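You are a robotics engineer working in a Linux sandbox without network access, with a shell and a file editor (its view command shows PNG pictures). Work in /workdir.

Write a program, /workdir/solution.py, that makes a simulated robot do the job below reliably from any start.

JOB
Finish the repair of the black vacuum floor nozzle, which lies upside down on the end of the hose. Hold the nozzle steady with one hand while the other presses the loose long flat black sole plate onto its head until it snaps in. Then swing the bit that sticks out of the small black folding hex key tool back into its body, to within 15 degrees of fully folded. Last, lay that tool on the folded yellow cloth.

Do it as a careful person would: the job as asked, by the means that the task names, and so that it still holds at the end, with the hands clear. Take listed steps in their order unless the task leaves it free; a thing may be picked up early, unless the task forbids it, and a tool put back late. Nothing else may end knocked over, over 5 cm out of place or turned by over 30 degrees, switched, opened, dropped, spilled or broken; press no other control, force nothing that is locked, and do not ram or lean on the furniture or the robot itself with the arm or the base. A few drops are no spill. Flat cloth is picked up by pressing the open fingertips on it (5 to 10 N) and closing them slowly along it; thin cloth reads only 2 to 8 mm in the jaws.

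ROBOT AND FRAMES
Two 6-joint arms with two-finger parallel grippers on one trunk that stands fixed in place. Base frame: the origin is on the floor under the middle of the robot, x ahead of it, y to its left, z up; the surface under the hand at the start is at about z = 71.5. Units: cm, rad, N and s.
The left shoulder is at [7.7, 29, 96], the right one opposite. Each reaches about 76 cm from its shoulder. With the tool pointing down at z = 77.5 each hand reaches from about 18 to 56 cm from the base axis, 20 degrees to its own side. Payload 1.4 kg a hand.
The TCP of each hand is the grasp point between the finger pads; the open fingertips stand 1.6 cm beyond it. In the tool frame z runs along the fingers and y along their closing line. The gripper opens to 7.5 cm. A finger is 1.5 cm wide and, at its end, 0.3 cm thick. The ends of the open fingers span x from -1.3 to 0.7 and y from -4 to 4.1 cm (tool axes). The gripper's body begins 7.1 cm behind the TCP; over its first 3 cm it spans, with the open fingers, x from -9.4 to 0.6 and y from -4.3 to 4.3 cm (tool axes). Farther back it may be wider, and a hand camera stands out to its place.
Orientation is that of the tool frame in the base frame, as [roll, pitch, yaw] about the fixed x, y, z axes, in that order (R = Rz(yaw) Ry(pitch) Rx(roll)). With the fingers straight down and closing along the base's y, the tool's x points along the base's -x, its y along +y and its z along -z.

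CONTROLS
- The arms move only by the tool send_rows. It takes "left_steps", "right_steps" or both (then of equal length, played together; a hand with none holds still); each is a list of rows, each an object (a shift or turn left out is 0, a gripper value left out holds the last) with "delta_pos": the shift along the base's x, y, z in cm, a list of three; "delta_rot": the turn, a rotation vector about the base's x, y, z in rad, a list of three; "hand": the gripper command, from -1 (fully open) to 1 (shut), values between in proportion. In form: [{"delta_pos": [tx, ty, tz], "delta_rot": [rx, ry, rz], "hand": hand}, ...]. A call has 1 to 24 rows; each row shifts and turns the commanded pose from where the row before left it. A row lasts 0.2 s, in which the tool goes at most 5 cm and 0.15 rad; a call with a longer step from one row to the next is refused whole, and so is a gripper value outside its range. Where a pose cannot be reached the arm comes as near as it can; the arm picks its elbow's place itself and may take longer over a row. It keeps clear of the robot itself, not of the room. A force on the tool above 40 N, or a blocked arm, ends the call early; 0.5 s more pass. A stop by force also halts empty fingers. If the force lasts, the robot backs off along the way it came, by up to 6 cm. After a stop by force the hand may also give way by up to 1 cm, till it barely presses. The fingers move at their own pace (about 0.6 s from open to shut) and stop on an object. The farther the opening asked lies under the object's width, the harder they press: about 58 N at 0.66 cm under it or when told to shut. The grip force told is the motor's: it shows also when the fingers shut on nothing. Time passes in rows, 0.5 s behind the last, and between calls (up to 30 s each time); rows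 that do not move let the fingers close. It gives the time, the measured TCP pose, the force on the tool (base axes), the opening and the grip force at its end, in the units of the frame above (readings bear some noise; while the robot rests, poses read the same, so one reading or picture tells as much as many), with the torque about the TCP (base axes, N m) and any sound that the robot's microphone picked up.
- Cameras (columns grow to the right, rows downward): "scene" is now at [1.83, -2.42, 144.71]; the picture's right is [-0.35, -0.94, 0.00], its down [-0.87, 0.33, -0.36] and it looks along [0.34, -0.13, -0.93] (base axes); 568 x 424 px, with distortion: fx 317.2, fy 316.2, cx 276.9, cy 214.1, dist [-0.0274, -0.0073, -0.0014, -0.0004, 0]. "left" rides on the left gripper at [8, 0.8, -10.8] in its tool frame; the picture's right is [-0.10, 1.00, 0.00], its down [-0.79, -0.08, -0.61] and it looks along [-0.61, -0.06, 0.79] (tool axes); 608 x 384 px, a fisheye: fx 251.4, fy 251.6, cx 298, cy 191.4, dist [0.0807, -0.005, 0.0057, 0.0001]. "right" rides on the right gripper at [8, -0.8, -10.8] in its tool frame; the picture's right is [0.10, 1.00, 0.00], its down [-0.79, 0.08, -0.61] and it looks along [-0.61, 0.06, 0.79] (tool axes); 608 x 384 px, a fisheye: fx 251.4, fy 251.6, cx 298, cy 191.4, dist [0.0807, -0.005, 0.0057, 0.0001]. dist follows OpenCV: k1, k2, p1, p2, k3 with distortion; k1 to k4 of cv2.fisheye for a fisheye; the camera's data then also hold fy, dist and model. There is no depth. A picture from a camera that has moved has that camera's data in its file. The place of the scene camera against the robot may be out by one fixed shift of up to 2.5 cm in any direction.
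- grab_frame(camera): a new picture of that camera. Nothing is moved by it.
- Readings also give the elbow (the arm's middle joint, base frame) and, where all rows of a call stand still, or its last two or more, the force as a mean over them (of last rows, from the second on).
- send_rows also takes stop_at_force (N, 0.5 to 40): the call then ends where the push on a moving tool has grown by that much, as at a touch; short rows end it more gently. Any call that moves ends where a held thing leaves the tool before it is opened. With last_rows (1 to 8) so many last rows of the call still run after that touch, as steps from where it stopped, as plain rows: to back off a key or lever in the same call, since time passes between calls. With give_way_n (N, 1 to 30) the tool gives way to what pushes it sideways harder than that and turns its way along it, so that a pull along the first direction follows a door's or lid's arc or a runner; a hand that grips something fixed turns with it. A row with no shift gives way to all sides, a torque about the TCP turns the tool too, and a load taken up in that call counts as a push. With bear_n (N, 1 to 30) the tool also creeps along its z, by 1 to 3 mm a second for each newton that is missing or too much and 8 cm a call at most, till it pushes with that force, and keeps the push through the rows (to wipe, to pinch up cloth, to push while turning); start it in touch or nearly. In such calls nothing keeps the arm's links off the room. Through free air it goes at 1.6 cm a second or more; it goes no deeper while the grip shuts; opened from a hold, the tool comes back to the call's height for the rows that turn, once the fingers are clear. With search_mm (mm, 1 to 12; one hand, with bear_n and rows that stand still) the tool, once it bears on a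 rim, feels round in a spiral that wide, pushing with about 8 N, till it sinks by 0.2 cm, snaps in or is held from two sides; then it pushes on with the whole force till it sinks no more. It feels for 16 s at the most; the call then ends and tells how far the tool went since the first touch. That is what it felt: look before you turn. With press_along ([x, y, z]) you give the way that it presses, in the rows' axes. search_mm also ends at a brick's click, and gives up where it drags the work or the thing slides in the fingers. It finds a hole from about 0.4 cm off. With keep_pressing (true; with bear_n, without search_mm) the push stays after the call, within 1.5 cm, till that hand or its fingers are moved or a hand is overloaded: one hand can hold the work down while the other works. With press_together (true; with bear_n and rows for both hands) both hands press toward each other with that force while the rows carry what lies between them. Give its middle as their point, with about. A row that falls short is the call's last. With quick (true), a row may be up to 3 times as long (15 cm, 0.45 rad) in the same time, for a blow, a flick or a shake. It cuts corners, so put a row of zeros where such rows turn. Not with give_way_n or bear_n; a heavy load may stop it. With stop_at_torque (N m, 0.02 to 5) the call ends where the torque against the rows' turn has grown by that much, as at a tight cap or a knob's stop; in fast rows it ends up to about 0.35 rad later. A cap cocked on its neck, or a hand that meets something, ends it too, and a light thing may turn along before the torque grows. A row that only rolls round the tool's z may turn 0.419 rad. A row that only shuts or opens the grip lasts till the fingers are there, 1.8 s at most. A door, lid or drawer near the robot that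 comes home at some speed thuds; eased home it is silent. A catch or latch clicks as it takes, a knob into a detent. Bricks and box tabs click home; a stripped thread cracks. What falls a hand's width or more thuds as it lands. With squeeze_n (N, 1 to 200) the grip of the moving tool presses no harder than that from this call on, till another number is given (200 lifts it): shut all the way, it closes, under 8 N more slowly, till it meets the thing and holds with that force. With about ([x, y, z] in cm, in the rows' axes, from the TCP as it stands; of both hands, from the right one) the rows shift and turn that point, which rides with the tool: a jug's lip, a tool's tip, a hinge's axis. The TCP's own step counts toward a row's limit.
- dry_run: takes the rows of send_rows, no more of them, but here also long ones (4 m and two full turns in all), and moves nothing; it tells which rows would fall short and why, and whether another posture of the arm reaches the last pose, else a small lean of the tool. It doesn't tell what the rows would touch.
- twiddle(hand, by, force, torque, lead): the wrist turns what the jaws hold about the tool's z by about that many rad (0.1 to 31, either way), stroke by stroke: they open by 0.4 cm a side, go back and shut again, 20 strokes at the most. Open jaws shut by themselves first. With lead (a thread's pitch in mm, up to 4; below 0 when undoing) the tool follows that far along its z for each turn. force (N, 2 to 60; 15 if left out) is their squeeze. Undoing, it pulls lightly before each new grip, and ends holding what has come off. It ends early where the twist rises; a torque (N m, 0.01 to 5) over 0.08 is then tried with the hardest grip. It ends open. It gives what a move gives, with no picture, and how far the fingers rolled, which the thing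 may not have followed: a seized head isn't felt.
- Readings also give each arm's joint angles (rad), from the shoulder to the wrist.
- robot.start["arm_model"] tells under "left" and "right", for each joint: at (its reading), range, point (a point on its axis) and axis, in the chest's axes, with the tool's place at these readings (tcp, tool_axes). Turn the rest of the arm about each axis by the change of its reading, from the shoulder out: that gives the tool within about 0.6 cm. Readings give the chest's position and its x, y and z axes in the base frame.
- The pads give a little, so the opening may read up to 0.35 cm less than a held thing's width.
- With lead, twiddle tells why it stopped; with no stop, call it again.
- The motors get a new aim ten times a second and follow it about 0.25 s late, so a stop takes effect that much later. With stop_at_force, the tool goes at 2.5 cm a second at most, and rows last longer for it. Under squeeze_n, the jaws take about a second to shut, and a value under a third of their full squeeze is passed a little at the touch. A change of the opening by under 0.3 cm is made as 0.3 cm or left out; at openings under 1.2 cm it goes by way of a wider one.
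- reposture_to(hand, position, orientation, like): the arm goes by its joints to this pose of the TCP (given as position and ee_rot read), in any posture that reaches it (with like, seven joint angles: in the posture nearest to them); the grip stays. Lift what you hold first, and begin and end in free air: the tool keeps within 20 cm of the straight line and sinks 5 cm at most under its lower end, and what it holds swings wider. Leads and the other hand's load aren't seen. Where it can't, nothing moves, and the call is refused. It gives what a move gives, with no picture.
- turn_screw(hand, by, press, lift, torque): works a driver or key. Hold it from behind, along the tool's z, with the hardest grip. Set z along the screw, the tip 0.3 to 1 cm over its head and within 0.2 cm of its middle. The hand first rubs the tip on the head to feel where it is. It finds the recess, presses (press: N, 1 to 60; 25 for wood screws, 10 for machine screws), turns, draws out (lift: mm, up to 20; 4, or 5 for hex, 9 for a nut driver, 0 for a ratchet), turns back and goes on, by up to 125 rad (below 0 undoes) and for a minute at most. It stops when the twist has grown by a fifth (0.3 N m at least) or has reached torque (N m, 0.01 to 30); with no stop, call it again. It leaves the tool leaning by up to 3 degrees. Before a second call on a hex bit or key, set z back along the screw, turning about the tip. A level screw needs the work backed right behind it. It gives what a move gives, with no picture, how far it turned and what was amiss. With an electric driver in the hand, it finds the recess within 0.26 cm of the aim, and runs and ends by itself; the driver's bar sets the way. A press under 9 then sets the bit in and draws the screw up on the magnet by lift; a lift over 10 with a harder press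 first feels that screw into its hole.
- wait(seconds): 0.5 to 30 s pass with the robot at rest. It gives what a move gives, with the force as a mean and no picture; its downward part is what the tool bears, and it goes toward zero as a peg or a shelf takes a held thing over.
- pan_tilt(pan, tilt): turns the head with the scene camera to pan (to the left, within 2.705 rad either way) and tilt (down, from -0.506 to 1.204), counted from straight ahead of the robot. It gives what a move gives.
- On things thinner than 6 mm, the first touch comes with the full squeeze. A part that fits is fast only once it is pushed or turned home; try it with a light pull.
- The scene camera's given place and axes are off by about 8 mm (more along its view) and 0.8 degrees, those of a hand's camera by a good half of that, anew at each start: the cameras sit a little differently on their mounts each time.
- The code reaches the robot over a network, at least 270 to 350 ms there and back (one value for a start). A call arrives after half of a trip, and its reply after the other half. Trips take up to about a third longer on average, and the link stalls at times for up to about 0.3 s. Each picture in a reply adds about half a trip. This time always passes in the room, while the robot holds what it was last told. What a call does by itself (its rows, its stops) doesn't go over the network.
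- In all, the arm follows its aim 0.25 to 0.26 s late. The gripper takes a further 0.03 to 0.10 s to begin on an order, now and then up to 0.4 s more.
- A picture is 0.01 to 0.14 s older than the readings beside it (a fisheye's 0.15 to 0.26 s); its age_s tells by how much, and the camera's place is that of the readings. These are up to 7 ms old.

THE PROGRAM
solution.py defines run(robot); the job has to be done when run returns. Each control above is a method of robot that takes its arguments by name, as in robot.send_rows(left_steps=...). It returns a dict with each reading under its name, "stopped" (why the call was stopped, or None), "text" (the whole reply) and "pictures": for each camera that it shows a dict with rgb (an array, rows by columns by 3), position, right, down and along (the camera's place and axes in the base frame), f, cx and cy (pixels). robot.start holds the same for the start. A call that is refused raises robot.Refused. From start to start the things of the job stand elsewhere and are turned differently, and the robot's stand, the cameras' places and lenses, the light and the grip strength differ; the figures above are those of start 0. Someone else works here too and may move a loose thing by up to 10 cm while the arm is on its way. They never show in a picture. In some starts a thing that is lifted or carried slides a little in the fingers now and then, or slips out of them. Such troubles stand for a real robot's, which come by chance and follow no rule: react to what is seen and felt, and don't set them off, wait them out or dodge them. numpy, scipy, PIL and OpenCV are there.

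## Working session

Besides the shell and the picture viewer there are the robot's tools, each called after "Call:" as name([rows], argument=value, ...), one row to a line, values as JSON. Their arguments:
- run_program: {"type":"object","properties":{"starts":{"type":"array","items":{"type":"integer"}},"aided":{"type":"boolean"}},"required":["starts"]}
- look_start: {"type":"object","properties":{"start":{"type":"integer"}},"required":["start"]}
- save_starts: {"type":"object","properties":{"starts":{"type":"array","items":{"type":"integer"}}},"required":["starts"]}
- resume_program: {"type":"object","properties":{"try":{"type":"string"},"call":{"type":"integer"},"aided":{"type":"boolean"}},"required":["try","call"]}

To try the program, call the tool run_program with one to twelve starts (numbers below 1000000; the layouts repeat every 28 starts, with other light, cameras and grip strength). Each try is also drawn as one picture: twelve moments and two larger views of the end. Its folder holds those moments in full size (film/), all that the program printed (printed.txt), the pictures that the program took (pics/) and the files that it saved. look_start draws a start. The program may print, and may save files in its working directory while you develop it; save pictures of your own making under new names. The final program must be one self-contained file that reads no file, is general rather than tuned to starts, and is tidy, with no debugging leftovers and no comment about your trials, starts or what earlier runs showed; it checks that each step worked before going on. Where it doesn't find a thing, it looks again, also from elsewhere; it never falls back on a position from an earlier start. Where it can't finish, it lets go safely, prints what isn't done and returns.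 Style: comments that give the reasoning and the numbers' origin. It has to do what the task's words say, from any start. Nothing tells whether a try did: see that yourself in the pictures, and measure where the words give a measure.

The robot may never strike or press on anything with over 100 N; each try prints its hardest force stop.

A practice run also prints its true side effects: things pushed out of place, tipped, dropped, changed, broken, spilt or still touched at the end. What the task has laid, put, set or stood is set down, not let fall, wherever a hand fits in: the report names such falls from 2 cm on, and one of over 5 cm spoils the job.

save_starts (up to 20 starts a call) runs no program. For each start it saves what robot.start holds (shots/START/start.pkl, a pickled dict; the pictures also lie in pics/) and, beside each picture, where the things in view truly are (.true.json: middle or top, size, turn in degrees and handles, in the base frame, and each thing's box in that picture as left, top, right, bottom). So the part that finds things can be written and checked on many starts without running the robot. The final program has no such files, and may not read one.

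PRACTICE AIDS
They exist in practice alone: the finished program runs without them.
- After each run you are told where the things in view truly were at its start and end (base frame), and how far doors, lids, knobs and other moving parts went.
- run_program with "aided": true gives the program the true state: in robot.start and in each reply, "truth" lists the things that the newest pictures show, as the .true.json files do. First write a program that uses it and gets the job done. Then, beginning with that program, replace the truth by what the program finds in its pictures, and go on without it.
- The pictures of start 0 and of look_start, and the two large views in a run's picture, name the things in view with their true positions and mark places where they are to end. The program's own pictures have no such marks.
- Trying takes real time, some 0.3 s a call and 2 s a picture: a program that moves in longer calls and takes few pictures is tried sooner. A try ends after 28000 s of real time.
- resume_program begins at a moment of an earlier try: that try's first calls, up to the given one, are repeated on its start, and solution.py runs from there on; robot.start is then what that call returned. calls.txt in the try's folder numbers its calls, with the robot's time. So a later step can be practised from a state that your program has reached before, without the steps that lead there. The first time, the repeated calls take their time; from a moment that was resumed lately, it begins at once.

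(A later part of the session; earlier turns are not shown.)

```bash
cd /workdir && ls && wc -l src/*.py dev/*.py && cat dev/mk2.sh && cat src/10_base.py src/20_arm.py
```

```text
dev
pics
runs
shots
solution.py
src
start0
tab.py
view
   81 src/10_base.py
  195 src/20_arm.py
   55 src/30_shapes.py
  290 src/40_vision.py
   57 src/50_find.py
  169 src/60_plate.py
  192 src/70_tool.py
   41 dev/calib.py
   37 dev/calib2.py
   19 dev/e1.py
   21 dev/e2.py
   29 dev/e3.py
   17 dev/e4.py
   15 dev/e5.py
   26 dev/e6.py
   18 dev/e7.py
   10 dev/e8.py
   31 dev/g1.py
   29 dev/ident.py
   26 dev/lg.py
  147 dev/lib.py
   18 dev/mont.py
    8 dev/r1.py
    8 dev/r2.py
   11 dev/reach.py
   21 dev/show.py
   46 dev/spy.py
    1 dev/st0.py
   23 dev/vt.py
 1641 total
#!/bin/bash
cd /workdir; cat src/*.py "$@" > solution.py
"""Snap the sole plate onto the nozzle, fold the hex key tool, lay it on the cloth.

Lengths are in cm, forces in N, named angles (heading, tilt, lean) in degrees.
"""
import copy
from collections import namedtuple

import cv2
import numpy as np
from scipy.spatial.transform import Rotation

TABLE = 71.5  # height of the work top, from the task; contacts are found by touch
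WORKPLACE = ((48, 0), 40)  # middle and radius of all that the hands can get at
UP = np.array([0.0, 0.0, 1.0])


class Trouble(Exception):
    """A step did not turn out as it should; the text says what was seen or felt."""


# ---------------------------------------------------------------- geometry

def turn(vector):
    """Rotation matrix of a rotation vector (rad)."""
    return Rotation.from_rotvec(vector).as_matrix()


def turn_between(start, end):
    """Rotation vector (rad, base axes) that takes one orientation to another."""
    return Rotation.from_matrix(end @ start.T).as_rotvec()


def yawed(heading):
    return turn(np.radians(heading) * UP)


def heading_of(vector):
    return np.degrees(np.arctan2(vector[1], vector[0]))


def wrapped(angle, period=360.0):
    return (angle + period / 2) % period - period / 2


def pointing(heading, tilt=0.0, lean=0.0):
    """Hand orientation: fingers down, then tilted toward the heading and leant to its left.

    The jaws close across the heading. The camera rides behind the fingers, and
    the gripper's body stands out ahead of them.
    """
    return (yawed(heading) @ turn([np.radians(lean), 0, 0]) @ turn([0, -np.radians(tilt), 0])
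            @ np.diag([-1.0, 1.0, -1.0]))


class Pose(namedtuple("Pose", "p R")):
    """A place and an orientation; a @ b is b, given in a's frame, in the outer frame."""

    def __matmul__(self, other):
        return Pose(self.at(other.p), self.R @ other.R)

    def at(self, points):
        return np.asarray(points, float) @ self.R.T + self.p

    def local(self, points):
        return (np.asarray(points, float) - self.p) @ self.R

    def inverse(self):
        return Pose(-self.p @ self.R, self.R.T)

    def shifted(self, offset):
        return Pose(self.p + offset, self.R)

    @property
    def heading(self):
        return heading_of(self.R[:, 0])


def lying(x, y, z, heading):
    return Pose(np.array([x, y, z], float), yawed(heading))


# ---------------------------------------------------------------- arms

JOINTS = [0, 1, 3, 4, 5, 6]  # the third of the seven readings is a fixed dummy
STIFFNESS = np.array([80.0, 80.0, 80.0, 10.0, 10.0, 10.0])  # N m/rad: motor torque over joint lag
JAW_SPAN = 7.5
MAX_ROWS = 24
MAX_LEAD = 2.0  # more than the joints' sag and friction need; at 2 to 6 N/cm it keeps a blocked hand gentle
REST = {"delta_pos": [0, 0, 0]}


def row_between(start, end, count=1):
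    """The row that, played count times, leads from one pose to the other."""
    return {"delta_pos": ((end.p - start.p) / count).tolist(),
            "delta_rot": (turn_between(start.R, end.R) / count).tolist()}


class Arm:
    """One arm. Rows shift the commanded pose ("aim"), which the soft joints trail."""

    def __init__(self, rig, side):
        self.rig, self.side = rig, side
        model = rig.reading["arm_model"][side]
        chest = np.array(rig.reading["chest position"])
        self.home = np.array(model["at"])[JOINTS]
        self.limits = np.array(model["range"])[JOINTS]
        self.points = np.array(model["point"])[JOINTS] + chest
        axes = np.array(model["axis"])[JOINTS]
        self.axes = axes / np.linalg.norm(axes, axis=1, keepdims=True)
        self.tool = Pose(np.array(model["tcp"]) + chest,
                         Rotation.from_matrix(np.array(model["tool_axes"]).T).as_matrix())
        self.aim = self.pose
        self.twist = np.eye(3)  # how the hand was last seen to be turned from its reading

    def read(self, name):
        return np.array(self.rig.reading[f"{self.side}_{name}"], float)

    @property
    def pose(self):
        return Pose(self.read("position"), Rotation.from_euler("xyz", self.read("ee_rot")).as_matrix())

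    @property
    def width(self):
        return float(self.read("width"))

    @property
    def joints(self):
        return self.read("joint angles")[JOINTS]

    def outward(self, point):
        """Heading from the shoulder's upright axis to a point."""
        return heading_of(point - self.points[0])

    def forward(self, joints):
        """Tool pose at these joint angles, and its Jacobian (m and rad per rad)."""
        frame = Pose(np.zeros(3), np.eye(3))
        points, axes = [], []
        for point, axis, change in zip(self.points, self.axes, joints - self.home):
            points.append(frame.at(point))
            axes.append(frame.R @ axis)
            R = turn(axis * change)
            frame = frame @ Pose(point - R @ point, R)
        pose = frame @ self.tool
        return pose, np.vstack([np.cross(axes, (pose.p - points) / 100).T, np.transpose(axes)])

    def solve(self, pose, joints=None):
        """Joint angles for a pose (damped least squares), or None if it is out of reach."""
        joints = self.home.copy() if joints is None else joints
        weight = np.array([100, 100, 100, 20, 20, 20.0])  # 1 rad counts as 20 cm, the hand's length
        for _ in range(60):
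            now, jacobian = self.forward(joints)
            error = np.r_[pose.p - now.p, 20 * turn_between(now.R, pose.R)]
            if np.linalg.norm(error) < 0.02:
                return joints
            J = jacobian * weight[:, None]
            step = J.T @ np.linalg.solve(J @ J.T + np.eye(6), error)
            joints = np.clip(joints + step * min(1, 0.4 / np.abs(step).max()), *self.limits.T)
        return None

    def reaches(self, *poses):
        """True with room to spare (1.5 cm farther out, 0.05 rad inside each joint's range) and clear of the robot."""
        way = [self.aim]
        for pose in poses:
            joints = self.solve(pose.shifted(1.5 * yawed(self.outward(pose.p))[:, 0]))
            if joints is None or np.abs(joints[:, None] - self.limits).min() < 0.05 or self.solve(pose) is None:
                return False
            way += self.route(way[-1], pose, MAX_ROWS // len(poses))
        return self.may_follow(way[1:])

    def may_follow(self, poses):
        rows = [row_between(*pair) for pair in zip([self.aim] + poses, poses)]
        return "every row is in reach" in self.rig.call("dry_run", **{f"{self.side}_steps": rows})["text"]

    def route(self, start, end, count=None):
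        """Poses from start to end, even in the joints so that each is in reach, and never below both."""
        first, last = self.solve(start, self.joints), self.solve(end)
        if last is None:
            raise Trouble(f"the {self.side} hand cannot reach {np.round(end.p)}")
        first = self.joints if first is None else first
        count = count or int(np.abs(last - first).max() / 0.1) + 1
        way = [self.forward(first + (last - first) * k / count)[0] for k in range(1, count)]
        return [via.shifted(UP * max(0, min(start.p[2], end.p[2]) - via.p[2])) for via in way] + [end]

    def send(self, rows, **options):
        """Play rows; a stop, or a row that falls short, leaves the aim where the hand is."""
        for first in range(0, len(rows), MAX_ROWS):
            part = rows[first:first + MAX_ROWS]
            reply = self.rig.call("send_rows", **{f"{self.side}_steps": part}, **options)
            for row in part:
                self.aim = Pose(self.aim.p + row.get("delta_pos", 0),
                                turn(row.get("delta_rot", np.zeros(3))) @ self.aim.R)
            short = [line for line in reply["text"].splitlines() if "out of reach" in line]
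            if reply["stopped"] or short:
                self.aim = self.pose
                raise Trouble(reply["stopped"] or short[0])

    def follow(self, poses, step=3.5, rest=1, **options):
        """Move the aim through these poses in straight lines, then rest for some rows."""
        rows = []
        for start, end in zip([self.aim] + poses, poses):
            count = int(max(np.linalg.norm(end.p - start.p) / step,
                            np.linalg.norm(turn_between(start.R, end.R)) / 0.13)) + 1
            rows += [row_between(start, end, count)] * count
        self.send(rows + [REST] * rest, **options)

    def go(self, pose, **options):
        self.follow([pose], **options)

    def travel(self, pose, rest=2):
        """A long move through free air. The rest lets the fisheye's picture, 0.26 s old at most, catch up."""
        self.follow(self.route(self.aim, pose), rest=rest)

    def settle(self, pose, within=0.15):
        """Go to a nearby pose, nudging the aim till the reading, which sag and friction hold off it, is there."""
        for _ in range(7):
            shift, rotation = pose.p - self.pose.p, turn_between(self.pose.R, pose.R)
            if np.linalg.norm(shift) < within and np.linalg.norm(rotation) < within / 15:
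                return
            lead = self.aim.p + shift - pose.p
            lead *= min(1, MAX_LEAD / (np.linalg.norm(lead) + 1e-9))
            self.go(Pose(pose.p + lead, turn(rotation) @ self.aim.R), step=2)
        if np.linalg.norm(pose.p - self.pose.p) > within + 0.5:
            raise Trouble(f"the {self.side} hand is held {np.linalg.norm(pose.p - self.pose.p):.1f} cm off its goal")

    def rise(self, height):
        """Lift straight up by at least this much."""
        top = self.pose.p[2] + height
        for _ in range(3):
            if self.pose.p[2] < top - 0.15:
                self.go(self.aim.shifted(UP * (top + 0.2 - self.pose.p[2])), step=2)

    def pressing(self, force, aim):
        """The aim that adds a straight downward push to a given one. Aiming lower alone would push outward too."""
        joints = self.solve(aim, self.joints)
        if joints is not None:
            return self.forward(joints - force * self.forward(joints)[1][2] / STIFFNESS)[0]
        raise Trouble(f"the {self.side} hand is at the end of its reach")

    def retake_aim(self):
        """After bear_n has crept by an untold way, name the pose outright. The hand must be in free air."""
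        self.aim = self.pose.shifted(0.5 * UP)
        self.rig.call("reposture_to", hand=self.side, position=self.aim.p.tolist(),
                      orientation=self.read("ee_rot").tolist(), like=self.read("joint angles").tolist())

    def open(self, width=JAW_SPAN):
        self.send([{"hand": 1 - 2 * width / JAW_SPAN}, REST])

    def shut(self, squeeze):
        self.send([{"hand": 1}] + [REST] * 5, squeeze_n=squeeze)
        return self.width


class Rig:
    """The robot, its latest readings and its two arms."""

    def __init__(self, robot):
        self.robot, self.reading = robot, dict(robot.start)
        self.left, self.right = Arm(self, "left"), Arm(self, "right")

    def call(self, control, **arguments):
        try:
            reply = getattr(self.robot, control)(**arguments)
        except self.robot.Refused as refusal:
            raise Trouble(f"{control} was refused: {refusal}") from refusal
        self.reading.update({"heard": None, **reply})
        return reply

    def heard(self, sound):
        return sound in str(self.reading.get("heard"))

    def look(self, camera):
        picture = self.call("grab_frame", camera=camera)["pictures"][camera]
        arm = getattr(self, camera, None)
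        return View(picture, arm.pose, arm.width) if arm else View(picture)
```

```bash
cd /workdir && cat src/30_shapes.py src/40_vision.py
```

```text
# ---------------------------------------------------------------- shapes
# Each thing is a list of convex parts, given by their corners and measured from
# pictures and grip readings. Its frame has x along its length and z up.

def slab(length, width, z, corner=0.0, middle=(0.0, 0.0)):
    """The corners of a level rectangle, rounded by the given radius."""
    arc = np.radians([0, 45, 90] if corner else [45])
    quarter = [length / 2 - corner, width / 2 - corner] + corner * np.c_[np.cos(arc), np.sin(arc)]
    ring = np.vstack([quarter * signs for signs in ((1, 1), (1, -1), (-1, 1), (-1, -1))]) + middle
    return np.c_[ring, np.full(len(ring), z)]


def rod(start, end, radius):
    """The corners of a level cylinder."""
    across = yawed(heading_of(np.subtract(end, start)))[:, 1]
    angles = np.linspace(0, 2 * np.pi, 16, endpoint=False)[:, None]
    ring = radius * (np.cos(angles) * across + np.sin(angles) * UP)
    return np.vstack([ring + start, ring + end])


# height: of the frame's origin over the table; level: the height at which its footprint shows best.
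Shape = namedtuple("Shape", "name parts height level")

# The nozzle's origin is the middle of the face that takes the plate; the neck leaves toward -y.
NOZZLE = Shape("nozzle", [
    np.vstack([slab(26.2, 6.0, -2.0, 0.3), slab(27.0, 7.36, 0.05, 0.83), slab(25.0, 6.65, 0.35)]),  # head
    np.vstack([slab(7.75, 2.85, z, middle=(0, -5.55)) for z in (-1.6, 1.55)]),  # wheel block
    rod((4.0, -5.8, 0.3), (5.0, -5.8, 0.3), 1.53), rod((-4.0, -5.8, 0.3), (-5.0, -5.8, 0.3), 1.53),
    rod((0, -7.0, -0.6), (0, -11.3, -0.6), 1.95), rod((0, -11.3, -0.6), (-1.5, -16.0, -0.6), 1.95)], 2.6, 2.0)

HEAD = NOZZLE._replace(parts=NOZZLE.parts[:4])  # what shows of it while the other hand holds the neck

# The plate's origin is the middle of its underside, so that it is home at the nozzle's origin.
PLATE = Shape("sole plate", [np.array([(x, y, z) for x in (-13.12, 13.12) for y, z in (
    (-2.75, 0), (-2.78, 0.93), (2.4, 0.88), (2.73, 0.41), (2.75, 0))])], 0.0, 0.6)
HOLE, STRIPS = np.array([-11.75, -0.17]), np.array([-0.1, 1.25])  # marks on its top: a screw hole, the red strips' middle
COVERED_HEAD = HEAD._replace(parts=HEAD.parts + PLATE.parts)

# The hex key tool: two cheeks, tallest in the middle, and the folded keys between; the bit leaves toward +x.
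CHEEK = np.array([(x, y, z) for x, half in ((-4.1, 0.79), (-1.4, 1.08), (1.4, 1.08), (4.1, 0.79))
                  for y in (1.55, 2.05) for z in (-half, half)])
TOOL = Shape("hex key tool", [CHEEK, CHEEK * (1, -1, 1),
                              np.vstack([slab(7.55, 3.2, z) for z in (-0.25, 0.25)])], 1.1, 1.3)

CLOTH = Shape("cloth", [slab(15.0, 15.0, 0.0)], 2.0, 2.0)


def gripper_parts(width):
    """The two fingers and the body, in the tool frame, a little oversize."""
    finger = np.array([(x, width / 2 + y, z) for z, xs, ys in ((1.9, (-0.7, 0.7), (-0.3, 0.5)),
                                                               (-5.5, (-5.0, 0.7), (-0.3, 3.6)))
                       for x in xs for y in ys])
    return [finger, finger * (1, -1, 1), np.vstack([slab(10.2, 9.4, z, middle=(-4.3, 0)) for z in (-6.9, -12)])]


# ---------------------------------------------------------------- vision

GOOD_FIT = 0.45  # share of an outline that must lie on edges; true ones give over 0.55, clutter about 0.3


class Sighting(namedtuple("Sighting", "pose twist score")):
    """Where a thing is, upright, as reckoned from the hand's read position.

    The hand is truly turned by "twist" (a few degrees) from how it reads. Errors
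    of the read position go into the pose, and so cancel when the same hand goes there.
    """

    def hand(self, position, orientation):
        """The hand pose to ask for, given in the thing's frame."""
        wanted = self.pose @ Pose(np.asarray(position, float), orientation)
        return Pose(wanted.p, self.twist.T @ wanted.R)


class View:
    """A picture with its camera. The table is red wood, and all parts are black or steel."""

    def __init__(self, picture, hand=None, width=None):
        self.lens = picture
        axes = np.array([picture["right"], picture["down"], picture["along"]], float).T
        self.camera = Pose(np.array(picture["position"], float), Rotation.from_matrix(axes).as_matrix())
        self.hand = hand or self.camera
        self.rgb = cv2.GaussianBlur(np.asarray(picture["rgb"], np.float32), (0, 0), 0.7)
        self.free = np.ones(self.rgb.shape[:2], np.float32)  # 0 where the picture tells nothing
        if hand:
            rows, columns = np.indices(self.free.shape)
            self.free[np.hypot(columns - picture["cx"], rows - picture["cy"]) > 290] = 0  # fisheye's rim
            for part in gripper_parts(width):
                self.hide(hand.at(part))
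        # Red minus green is near 0 on black, grey and glare alike, and stays up on wood in shadow.
        red, green, blue = self.rgb.transpose(2, 0, 1)
        woody = (red > 1.2 * green) & (green > 0.9 * blue) & (red > 40) & (self.free > 0)
        self.wood_colour = np.median(self.rgb[woody], axis=0) if woody.any() else np.array([130, 75, 60])
        self.wood = np.tanh((red - green) / (0.7 * (self.wood_colour[0] - self.wood_colour[1])))

    def hide(self, corners, twist=np.eye(3)):
        """Blank out a convex body; the lens bends its edges, so points along them count too."""
        shares = np.linspace(0, 1, 6)[:, None, None, None]
        points = (shares * corners[:, None] + (1 - shares) * corners[None]).reshape(-1, 3)
        cv2.fillConvexPoly(self.free, cv2.convexHull(self.pixels(points, twist).astype(np.int32)), 0)

    def without(self, shape, sighting):
        """This view with a known thing blanked out, so that it is not taken for another."""
        rest = copy.copy(self)
        rest.free = self.free.copy()
        for part in shape.parts:
            rest.hide(sighting.pose.at(part), sighting.twist)
        return rest

    def eye(self, twist):
        """The camera's true pose if the hand is turned by twist from its reading."""
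        return Pose(self.hand.p + twist @ (self.camera.p - self.hand.p), twist @ self.camera.R)

    def pixels(self, points, twist=np.eye(3)):
        x, y, z = np.moveaxis(self.eye(twist).local(points), -1, 0)
        k = self.lens["dist"]
        if self.lens["model"] == "fisheye":
            radius = np.hypot(x, y) + 1e-9
            angle = np.minimum(np.arctan2(radius, z), 1.6)
            scale = angle * np.polyval([k[3], k[2], k[1], k[0], 1], angle ** 2) / radius
            x, y = x * scale, y * scale
        else:
            x, y = x / np.maximum(z, 1e-3), y / np.maximum(z, 1e-3)
            r2 = np.minimum(x * x + y * y, 3)
            scale = np.polyval([k[4], k[1], k[0], 1], r2)
            x, y = (x * scale + 2 * k[2] * x * y + k[3] * (r2 + 2 * x * x),
                    y * scale + 2 * k[3] * x * y + k[2] * (r2 + 2 * y * y))
        return np.stack([self.lens["f"] * x + self.lens["cx"], self.lens["fy"] * y + self.lens["cy"]], -1)

    @staticmethod
    def sample(image, pixels):
        return cv2.remap(image, pixels.astype(np.float32), None, cv2.INTER_LINEAR)

    def outline(self, parts, twist, spacing):
        """Points on the silhouette of convex parts, and for each a point just outside it.

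        Everything lies below the camera, so hulls are taken on a level plane, where edges stay straight.
        """
        eye = self.eye(twist).p

        def flat(points):
            return ((points - eye)[:, :2] / np.maximum(eye[2] - points[:, 2:], 0.2)).astype(np.float32)

        rings = [part[cv2.convexHull(flat(part), returnPoints=False)[:, 0]] for part in parts]
        points, outside, owners = [], [], []
        for owner, ring in enumerate(rings):
            edges = np.roll(ring, -1, axis=0) - ring
            lengths = np.linalg.norm(edges, axis=1)
            ends = np.cumsum(lengths)
            along = np.arange(spacing / 2, ends[-1], spacing)
            index = np.searchsorted(ends, along)
            on = ring[index] + edges[index] * (1 - (ends[index] - along) / lengths[index])[:, None]
            normal = np.cross(on - eye, edges[index])
            points.append(on)
            outside.append(on + 0.1 * normal / np.linalg.norm(normal, axis=1, keepdims=True))
            owners.append(np.full(len(on), owner))
        points, outside, owners = map(np.concatenate, (points, outside, owners))
        beyond = flat(points + 3 * (outside - points))
        covered = np.zeros(len(points), bool)
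        for owner, ring in enumerate(rings):
            corners = flat(ring)
            edges, offsets = np.roll(corners, -1, axis=0) - corners, beyond[:, None] - corners
            sides = edges[:, 0] * offsets[..., 1] - edges[:, 1] * offsets[..., 0]
            covered |= (sides > 0).all(axis=1) & (owners != owner)
        return points[~covered], outside[~covered], owners[~covered]

    def edges(self, pixels, normals, reach):
        """Along each normal: the offset (px) of the best step from thing to table, and its strength."""
        offsets = np.arange(-reach - 2, reach + 2.1, 0.5)
        lines = pixels[:, None] + offsets[:, None] * normals[:, None]
        values, free = self.sample(self.wood, lines), self.sample(self.free, lines) > 0.99
        steps = (values[:, 6:] + values[:, 5:-1] - values[:, :-6] - values[:, 1:-5]) / 2
        steps *= free[:, 6:] & free[:, :-6]
        offsets = offsets[3:-3]
        best = (steps * (1 - 0.3 * (offsets / reach) ** 2))[:, 1:-1].argmax(axis=1) + 1
        before, peak, after = (steps[np.arange(len(best)), best + k] for k in (-1, 0, 1))
        fine = np.clip(0.25 * (after - before) / np.maximum(2 * peak - before - after, 1e-3), -0.5, 0.5)
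        return offsets[best] + fine, peak, free[:, len(offsets) // 2 + 3]

    def fit(self, things, twist, reaches=(20, 14, 10, 7, 5, 3, 3), doubt=(3, 3, 3, 1.5, 10)):
        """Pull the silhouettes of things, pairs of shape and pose, onto the picture's edges.

        The unknowns are the hand's twist, one shift in height, and each thing's place and heading.
        doubt tells how far the given values may be off: the twist about the first thing's three axes,
        the height, and that thing's heading.
        """
        sigma = np.r_[np.radians(doubt[:3]), doubt[3], np.tile([10, 10, 0.3], len(things))]
        sigma[6] = np.radians(doubt[4])
        spacing = max(np.ptp(things[0][0].parts[0][:, 0]) / 50, 0.25)
        thing_of_part = np.array([k for k, (shape, _) in enumerate(things) for _ in shape.parts])
        table = things[0][1].p[2] - things[0][0].height  # they all lie on one table

        def state(x):
            poses = [Pose(np.r_[pose.p[:2] + (dx, dy), table + shape.height + x[3]], turn(spin * UP) @ pose.R)
                     for (shape, pose), (dx, dy, spin) in zip(things, x[4:].reshape(-1, 3))]
            return poses, turn(things[0][1].R @ x[:3]) @ twist

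        x = np.zeros(len(sigma))
        for reach in reaches:
            poses, now = state(x)
            parts = [pose.at(part) for (shape, _), pose in zip(things, poses) for part in shape.parts]
            points, outside, part = self.outline(parts, now, spacing)
            owner = thing_of_part[part]
            if len(points) < 10:
                return [Sighting(pose, twist, 0.0) for _, pose in things]
            pixels = self.pixels(points, now)
            normals = self.pixels(outside, now) - pixels
            normals /= np.linalg.norm(normals, axis=1, keepdims=True) + 1e-9
            offsets, strength, seen = self.edges(pixels, normals, reach)
            targets = pixels + offsets[:, None] * normals
            own = [pose.local(points[owner == k]) for k, pose in enumerate(poses)]
            # Neighbouring points err alike, hence the 0.2. An edge down at the table counts less:
            # there the glossy wall mirrors the wood, and the wood lies in shadow.
            low = (outside - points)[:, 2] < -0.01
            trust = 0.2 * np.clip(strength / 0.4, 0, 1) ** 2 * np.where(low, 0.25, 1)

            def misses(y):
                moved, moved_twist = state(y)
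                places = np.vstack([pose.at(its) for pose, its in zip(moved, own)])
                return ((self.pixels(places, moved_twist) - targets) * normals).sum(axis=1)

            for _ in range(3):
                miss = misses(x)
                J = np.transpose([misses(x + 1e-4 * unit) - miss for unit in np.eye(len(x))]) / 1e-4
                weight = trust / (1 + (3 * miss / reach) ** 2)  # far misses fade out
                x -= np.linalg.solve(J.T @ (weight[:, None] * J) + np.diag(sigma ** -2),
                                     J.T @ (weight * miss) + x / sigma ** 2)
        hits = (np.abs(misses(x)) < np.where(low, 2.5, 1.5)) & (strength > 0.2)
        self.last = (pixels, targets, hits, seen)
        poses, now = state(x)
        return [Sighting(pose, now, hits[owner == k].sum() / max(seen[owner == k].sum(), 0.4 * (owner == k).sum(), 1))
                for k, pose in enumerate(poses)]

    def top_down(self, image, frame, half_size, cell, twist):
        """The picture laid onto a frame's x-y plane (columns along x, rows along y), and the cells' places."""
        xs, ys = (np.arange(-half, half + cell / 2, cell) for half in np.broadcast_to(half_size, 2))
        grid = np.dstack([*np.meshgrid(xs, ys), np.zeros((len(ys), len(xs)))])
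        pixels = self.pixels(frame.at(grid), twist)
        return self.sample(image, pixels), self.sample(self.free, pixels), grid

    def candidates(self, shape, centre, radius, twist, headings, count):
        """The poses where the shape's footprint best covers its own colour, with wood all round."""
        red, green, blue = self.rgb.transpose(2, 0, 1)
        if shape is CLOTH:
            colour = np.clip(((green - blue) / (green + blue + 20) - 0.15) / 0.15, 0, 1)
            around = 1 - colour
        else:  # black; glare and steel count a little
            colour = np.clip(1 - self.wood, 0, 1) * np.clip(1.9 - green / self.wood_colour[1], 0.6, 1)
            around = np.clip(self.wood / 0.6, 0, 1)
        cell, size = 0.5, max(np.abs(part[:, :2]).max() for part in shape.parts) * 1.2 + 3
        frame = lying(centre[0], centre[1], TABLE + shape.level, 0)
        maps, free, grid = self.top_down(np.dstack([colour, around]), frame, radius + size, cell, twist)
        maps = maps * free[..., None] + 0.4 * (1 - free[..., None])  # what is hidden speaks neither way
        near = np.linalg.norm(grid, axis=2) <= radius
        middle = int(size / cell)
        found = []
        for heading in headings:
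            inside = np.zeros((2 * middle + 1,) * 2, np.uint8)
            for part in shape.parts:
                corners = np.round(16 * ((part @ yawed(heading).T)[:, :2] / cell + middle)).astype(np.int32)
                cv2.fillConvexPoly(inside, cv2.convexHull(corners), 1, shift=4)
            ring = cv2.dilate(inside, np.ones((9, 9))) - cv2.dilate(inside, np.ones((3, 3)))
            own, clear = (cv2.filter2D(maps[..., k], -1, np.float32(mask) / mask.sum())
                          for k, mask in enumerate((cv2.erode(inside, np.ones((3, 3))), ring)))
            score = near * own * clear ** 2  # squared, as a piece of the hose has half its ring clear
            peaks = np.argwhere((score == cv2.dilate(score, np.ones((13, 13)))) & (score > 0.1))
            found += [(score[r, c], *frame.at(grid[r, c])[:2], heading) for r, c in peaks]
        best = []
        for score, x, y, heading in sorted(found, reverse=True):
            pose = lying(x, y, TABLE + shape.height, heading)
            if len(best) < count and all(np.linalg.norm(pose.p - other.pose.p) > 3 for other in best):
                best.append(Sighting(pose, twist, score))
        return best

    def find(self, shape, centre, radius, twist=np.eye(3), headings=range(0, 180, 5)):
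        """The best sighting of a thing within radius of a place, or None."""
        # The scene camera is far off and sits firmly; a hand's camera is near and may be twisted.
        options = dict(reaches=(4, 3, 3), doubt=(0.1, 0.1, 0.1, 1, 10)) if self.hand is self.camera else {}
        found = [self.fit([(shape, rough.pose)], twist, **options)[0]
                 for rough in self.candidates(shape, centre, radius, twist, headings, 12 if shape is TOOL else 3)]
        found = [one for one in found if one.score > GOOD_FIT and (shape is not TOOL or self.mottled(one))]
        return max(found, key=lambda one: one.score, default=None)

    def room(self, around, known):
        """A function that gives, for points near a place, the distance to anything but bare table.

        known are convex parts that don't count, as they are the thing to be moved.
        """
        cell, half = 0.4, 32
        frame = lying(around[0], around[1], TABLE + 1, 0)
        bare = np.uint8(self.top_down(self.wood, frame, half, cell, np.eye(3))[0] > 0.35)
        for part in known:
            corners = np.int32((frame.local(part)[:, :2] + half) / cell)
            cv2.fillConvexPoly(bare, cv2.convexHull(corners), 1)
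        distance = cell * cv2.distanceTransform(np.pad(bare[1:-1, 1:-1], 1), cv2.DIST_L2, 5)
        return lambda points: self.sample(distance, (frame.local(points)[None, :, :2] + half) / cell)[0]

    def plate_marks(self, head):
        """Where the plate lies on the head, or None: its shift along it, and across it at the near end and middle.

        Black on black shows no outline, so this goes by the plate's two red strips and its near screw hole.
        """
        cell = 0.05
        face, _, grid = self.top_down(self.rgb, head.pose.shifted(0.9 * UP), (16, 5), cell, head.twist)
        red, green = face[..., 0], face[..., 1]

        def match(image, half_size, pattern, allowed):
            half = np.round(np.array(half_size) / cell).astype(int)
            x, y = np.meshgrid(*(cell * np.arange(-n, n + 1) for n in half))
            scores = cv2.matchTemplate(image, np.float32(pattern(x, y)), cv2.TM_CCOEFF_NORMED)
            places = grid[half[1]:-half[1], half[0]:-half[0], :2]
            best = np.unravel_index((scores * allowed(places)).argmax(), scores.shape)
            return places[best], scores[best]

        strips, strip_score = match((red - green) / (red + green + 20), (4.5, 2.0),
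                                    lambda x, y: (abs(x) < 3.1) & (abs(abs(y) - 1.24) < 0.31), lambda at: 1)
        hole, hole_score = match(np.log(green + 5), (0.6, 0.6), lambda x, y: np.hypot(x, y) > 0.39,
                                 lambda at: (abs(at - strips - (HOLE - STRIPS)) < (0.8, 1.2)).all(axis=2))
        print('   marks', strips, round(strip_score, 2), hole, round(hole_score, 2))
        if min(strip_score, hole_score) > 0.45:
            return (*(hole - HOLE), strips[1] - STRIPS[1])
        return None

    def mottled(self, sighting):
        """Black with bright steel between, unlike the plug, the brushes and the steel dish."""
        green = self.top_down(self.rgb[..., 1], sighting.pose, (3.8, 1.6), 0.2, sighting.twist)[0]
        dark, bright = np.percentile(green, [10, 95]) / self.wood_colour[1]
        return dark < 0.9 and bright > 1.0

    def line_contrast(self, sighting, start, end):
        """How clearly a thin steel rod runs between two points of a thing's frame."""
        red, green, _ = self.rgb.transpose(2, 0, 1)
        greyness = 1 - (red - green) / (red + green + 20) / (
            (self.wood_colour[0] - self.wood_colour[1]) / (self.wood_colour[0] + self.wood_colour[1] + 20))
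        line = sighting.pose.at(np.linspace(start, end, 12))
        pixels = self.pixels(line, sighting.twist)
        along = pixels[-1] - pixels[0]
        eye = self.eye(sighting.twist).p
        step = np.array([-along[1], along[0]]) / (np.linalg.norm(along) + 1e-9)
        step *= 0.1 * self.lens["f"] / np.linalg.norm(line.mean(axis=0) - eye)  # 1 mm sideways
        strip = pixels[:, None] + np.arange(-10, 11)[:, None] * step
        values, free = self.sample(greyness, strip), self.sample(self.free, strip) > 0.99
        ridge = (values[:, 5:-5] - np.maximum(values[:, :-10], values[:, 10:])) * free[:, 5:-5]
        return np.median(ridge, axis=0).max()
```

```bash
cd /workdir && cat src/50_find.py src/60_plate.py
```

```text
# ---------------------------------------------------------------- finding things

def park(arm):
    """Take a hand out to its own side, high over the table and out of the scene camera's way."""
    side = np.sign(arm.points[0][1])
    arm.rise(TABLE + 11 - arm.pose.p[2])
    arm.travel(Pose(np.array([28, 42 * side, 96.0]), pointing(20 * side)), rest=0)


def survey(rig, shape):
    """Find a thing with the scene camera, ahead first, then to the sides and farther off; gives the view too."""
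    for pan, tilt in ((-0.05, 1.0), (-0.5, 1.0), (0.4, 1.0), (-0.05, 0.7)):
        rig.call("pan_tilt", pan=pan, tilt=tilt)
        view = rig.look("scene")
        found = view.find(NOZZLE, *WORKPLACE, headings=range(0, 360, 5))
        if shape is not NOZZLE:
            found = (view.without(NOZZLE, found) if found else view).find(shape, *WORKPLACE)
        if found:
            return found, view
    raise Trouble(f"the {shape.name} is not to be seen")


def stance(arm, sighting, position, heading, tilts):
    """The hand at a place in a thing's frame, with the first of these tilts that lets it get there."""
    for tilt in tilts:
        pose = sighting.hand(position, pointing(heading, tilt))
        if arm.reaches(pose):
            return pose
    raise Trouble(f"the {arm.side} hand cannot reach {np.round(sighting.pose.at(position))}")


def near(heading, spread=15):
    return heading + np.arange(-spread, spread + 1, 5)


def facing(sighting, heading):
    """An outline is the same turned end for end; this is the sighting that points nearest to the heading."""
    flip = 180 * (abs(wrapped(sighting.pose.heading - heading)) > 90)
    return sighting._replace(pose=sighting.pose @ lying(0, 0, 0, flip))


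def sight(arm, view, shape, guess, radius, headings):
    found = view.find(shape, guess.p, radius, arm.twist, headings)
    if not found:
        raise Trouble(f"the {arm.side} hand does not see the {shape.name} near {np.round(guess.p)}")
    arm.twist = found.twist
    return found


def track(arm, view, things):
    """Follow things, pairs of shape and last sighting, into a nearer view of the same hand."""
    found = view.fit([(shape, last.pose) for shape, last in things], things[0][1].twist)
    if found[0].score < GOOD_FIT:
        raise Trouble(f"the {things[0][0].name} is no longer where the {arm.side} hand saw it")
    arm.twist = found[0].twist
    return found

# ---------------------------------------------------------------- step 1: the sole plate

NECK = np.array([-0.9, -13.7, -0.3])  # a straight piece of the neck, far enough back to leave the other hand room
TIP = 1.6  # the fingertips end this far below the TCP, at any tilt from 0 to 35 degrees
PLATE_TOP = 0.9


def hold_nozzle(rig):
    """Grip the neck with the right hand; gives the nozzle's pose."""
    hand = rig.right
    nozzle, _ = survey(rig, NOZZLE)
    hand.travel(stance(hand, nozzle, (0, -10, 13), 90, (15, 25, 35)))
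    nozzle = sight(hand, rig.look("right"), NOZZLE, nozzle.pose, 12, near(nozzle.pose.heading, 30))
    note('neck', nozzle, 'H')
    grip = pointing(73, 33)  # along that piece, and leaning back from the head
    hand.travel(nozzle.hand(NECK + 5.5 * UP, grip), rest=0)
    hand.settle(nozzle.hand(NECK, grip), within=0.25)
    if abs(hand.shut(30) - 3.9) > 0.4:  # the neck is 3.9 thick
        raise Trouble(f"the jaws read {hand.width:.1f} cm on the nozzle's neck")
    return nozzle.pose


def plate_grip(hand, plate, head):
    """How to take the plate: as central and upright as reach allows, but with its near end in view."""
    for along in (-6, -8, -10):
        for tilt in (12, 20, 28, 34, 38):
            grip = Pose(np.array([along, 0, TIP]), pointing(0, tilt))
            if hand.reaches(*(thing.hand(grip.p + offset, grip.R) for thing in (head, plate)
                              for offset in ((-3, 0, 3), (0, 0, 0), (0, 0, 5)))):
                return grip
    raise Trouble("the sole plate is out of reach")


def fetch_plate(rig, nozzle):
    """Grip the plate by its long edges; gives the head and the plate as the left hand saw them, and the grip."""
    hand = rig.left
    plate = facing(survey(rig, PLATE)[0], nozzle.heading)
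    hand.travel(stance(hand, plate, (-12, -5, 14), 0, (5, 15, 25, 35, 45)))
    view = rig.look("left")
    head = sight(hand, view, HEAD, nozzle, 5, near(nozzle.heading))
    plate = facing(sight(hand, view.without(NOZZLE, head), PLATE, plate.pose, 13, range(0, 180, 5)), nozzle.heading)
    plate, head = track(hand, view, [(PLATE, plate), (HEAD, head)])
    note('over', plate, 'P'); note('over', head, 'H')
    grip = plate_grip(hand, plate, head)
    print('grip', grip.p, np.degrees(turn_between(pointing(0), grip.R)))
    # The plate will hide the head, so the head is measured now, from the posture that will place it.
    hand.travel(head.hand(grip.p + (-2.5, 0, 3), grip.R))
    head, plate = track(hand, rig.look("left"), [(HEAD, head), (PLATE, plate)])
    note('bare', head, 'H'); note('bare', plate, 'P')
    hand.follow([plate.hand(grip.p + (-2.5, 0, height), grip.R) for height in (6, 3)], rest=2)
    plate, = track(hand, rig.look("left"), [(PLATE, plate)])
    note('pre', plate, 'P')
    hand.settle(plate.hand(grip.p + 0.6 * UP, grip.R), within=0.2)
    hand.go(hand.pressing(5, hand.aim.shifted(-0.6 * UP)), step=1)  # one edge is only 0.4 high: tips on the table
    print('touch', plate.pose.local(hand.pose.p), grip.p)
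    if abs(hand.shut(50) - 5.5) > 0.3:  # the plate is 5.5 wide
        raise Trouble(f"the jaws read {hand.width:.1f} cm on the sole plate")
    return head, plate, grip


def place_plate(rig, head, plate, grip):
    """Carry the plate over and let it into the channel between the head's bristles."""
    hand = rig.left
    # First out from under whatever overhangs its far end, then up beside the head.
    sideways = -np.clip(head.pose.local(plate.pose.p)[1] - 9.5, 0, 3) * head.pose.R[:, 1]
    hand.settle(plate.hand(grip.p + 0.9 * UP, grip.R), within=0.4)
    hand.go(hand.aim.shifted(sideways), step=1.5, rest=0)
    hand.rise(3.0)
    guess = Pose(hand.pose.p, hand.twist @ hand.pose.R) @ grip.inverse()
    plate, = track(hand, rig.look("left"), [(PLATE, plate._replace(pose=guess))])
    held = plate.pose.inverse() @ Pose(hand.pose.p, plate.twist @ hand.pose.R)
    print('held', round(plate.score, 2), held.p, np.degrees(turn_between(grip.R, held.R)))
    note('held', plate, 'P')
    hand.settle(head.hand(held.p + (0, 0.1, 1.5), held.R), within=0.2)
    hand.settle(head.hand(held.p + (-0.05, 0.1, 0.6), held.R), within=0.08)  # the fingertips are just over the bristles
    rig.look("left"); seat(head, hand, held)
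    hand.open(6.3)  # any wider would brush the wheel
    hand.rise(3)


def plate_offset(rig, head):
    """Look down on the head; gives it anew, and how far the plate on it is from home."""
    hand = rig.left
    hand.travel(stance(hand, head, (-8, 0, 5), 0, (0, 8, 16, 24, 32)))
    view = rig.look("left")
    head, = track(hand, view, [(COVERED_HEAD, head)])
    note('top', head, 'H'); rel('top')
    offset = view.plate_marks(head)
    if offset is None:
        raise Trouble("the sole plate does not show on the head")
    print('   offset', np.array(offset))
    return head, offset


def touch_plate(hand, head, along):
    """Set the shut fingertips on the plate's flat ridge; gives the aim at which they barely touch.

    Upright fingers spare the soft wrist. The deep aim of a hard press must keep clear of the other arm too.
    """
    poses = (head.hand((along, 0.7, PLATE_TOP + TIP), pointing(heading, tilt))
             for tilt in (10, 18, 26, 32, 38) for heading in (0, 15, 30, -15))
    pose = next((pose for pose in poses if hand.solve(pose) is not None and hand.reaches(
        pose.shifted(3 * UP), pose, hand.pressing(22, pose))), None)
    if pose is None:
        raise Trouble("the sole plate cannot be reached on the head")
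    print('   touch at', np.degrees(turn_between(head.twist.T @ head.pose.R @ pointing(0), pose.R)))
    hand.shut(60)
    hand.travel(pose.shifted(2.5 * UP), rest=0)
    hand.settle(pose.shifted(0.6 * UP), within=0.2)
    return hand.aim.shifted(-0.6 * UP)


def slide(hand, shift):
    """Move a touching hand by this much, as read. The joints' friction takes up the first nudges."""
    start, length = hand.pose.p, np.linalg.norm(shift)
    way = shift / length
    for _ in range(8):
        left = length - (hand.pose.p - start) @ way
        if left < 0.04:
            return
        hand.go(hand.aim.shifted(way * (left + 0.15)), step=1)


def nudge_plate(hand, head, along, shift):
    """Drag the plate with a light fingertip, by a shift in the head's frame."""
    touching = touch_plate(hand, head, along)
    hand.go(hand.pressing(6, touching), step=1.2)
    before = hand.aim.p
    slide(hand, head.pose.R @ shift)
    touching = touching.shifted(head.pose.R @ shift)
    hand.follow([touching, touching.shifted(4 * UP)], step=1.5)
    hand.open(6.3)


def press_plate(hand, head):
    """Press on the plate's middle; gives whether it was heard to snap."""
    touching = touch_plate(hand, head, -4.5)
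    force = next((force for force in (22, 18, 14) if hand.may_follow([hand.pressing(force + 2, touching)])), 10)
    print('   force', force)
    hand.go(hand.pressing(force, touching), step=1.2, rest=2)
    print('   press', head.pose.local(hand.pose.p), hand.read('force'), hand.rig.reading['heard'])
    snapped = hand.rig.heard("snap")
    if not snapped:
        hand.follow([], rest=12, bear_n=30, press_along=[0, 0, -1])
        print('   bear', head.pose.local(hand.pose.p), hand.read('force'), hand.rig.reading['heard'])
        snapped = hand.rig.heard("snap")
    hand.go(touching, step=2, rest=0)
    hand.rise(3)
    hand.retake_aim()
    print('   retake', hand.aim.p - hand.pose.p)
    hand.open(6.3)
    return snapped


def fit_plate(rig):
    nozzle = hold_nozzle(rig)
    head, plate, grip = fetch_plate(rig, nozzle)
    place_plate(rig, head, plate, grip)
    hand = rig.left
    for _ in range(6):
        head, (along, near_end, middle) = plate_offset(rig, head)
        if abs(near_end - middle) > 0.3:
            nudge_plate(hand, head, -9, np.array([0, -near_end, 0]))
        elif max(abs(along), abs(middle)) > 0.22:
            nudge_plate(hand, head, -4.5, np.array([-along, -1.3 * middle, 0]))
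        elif press_plate(hand, head):
            break
    head, offset = plate_offset(rig, head)
```

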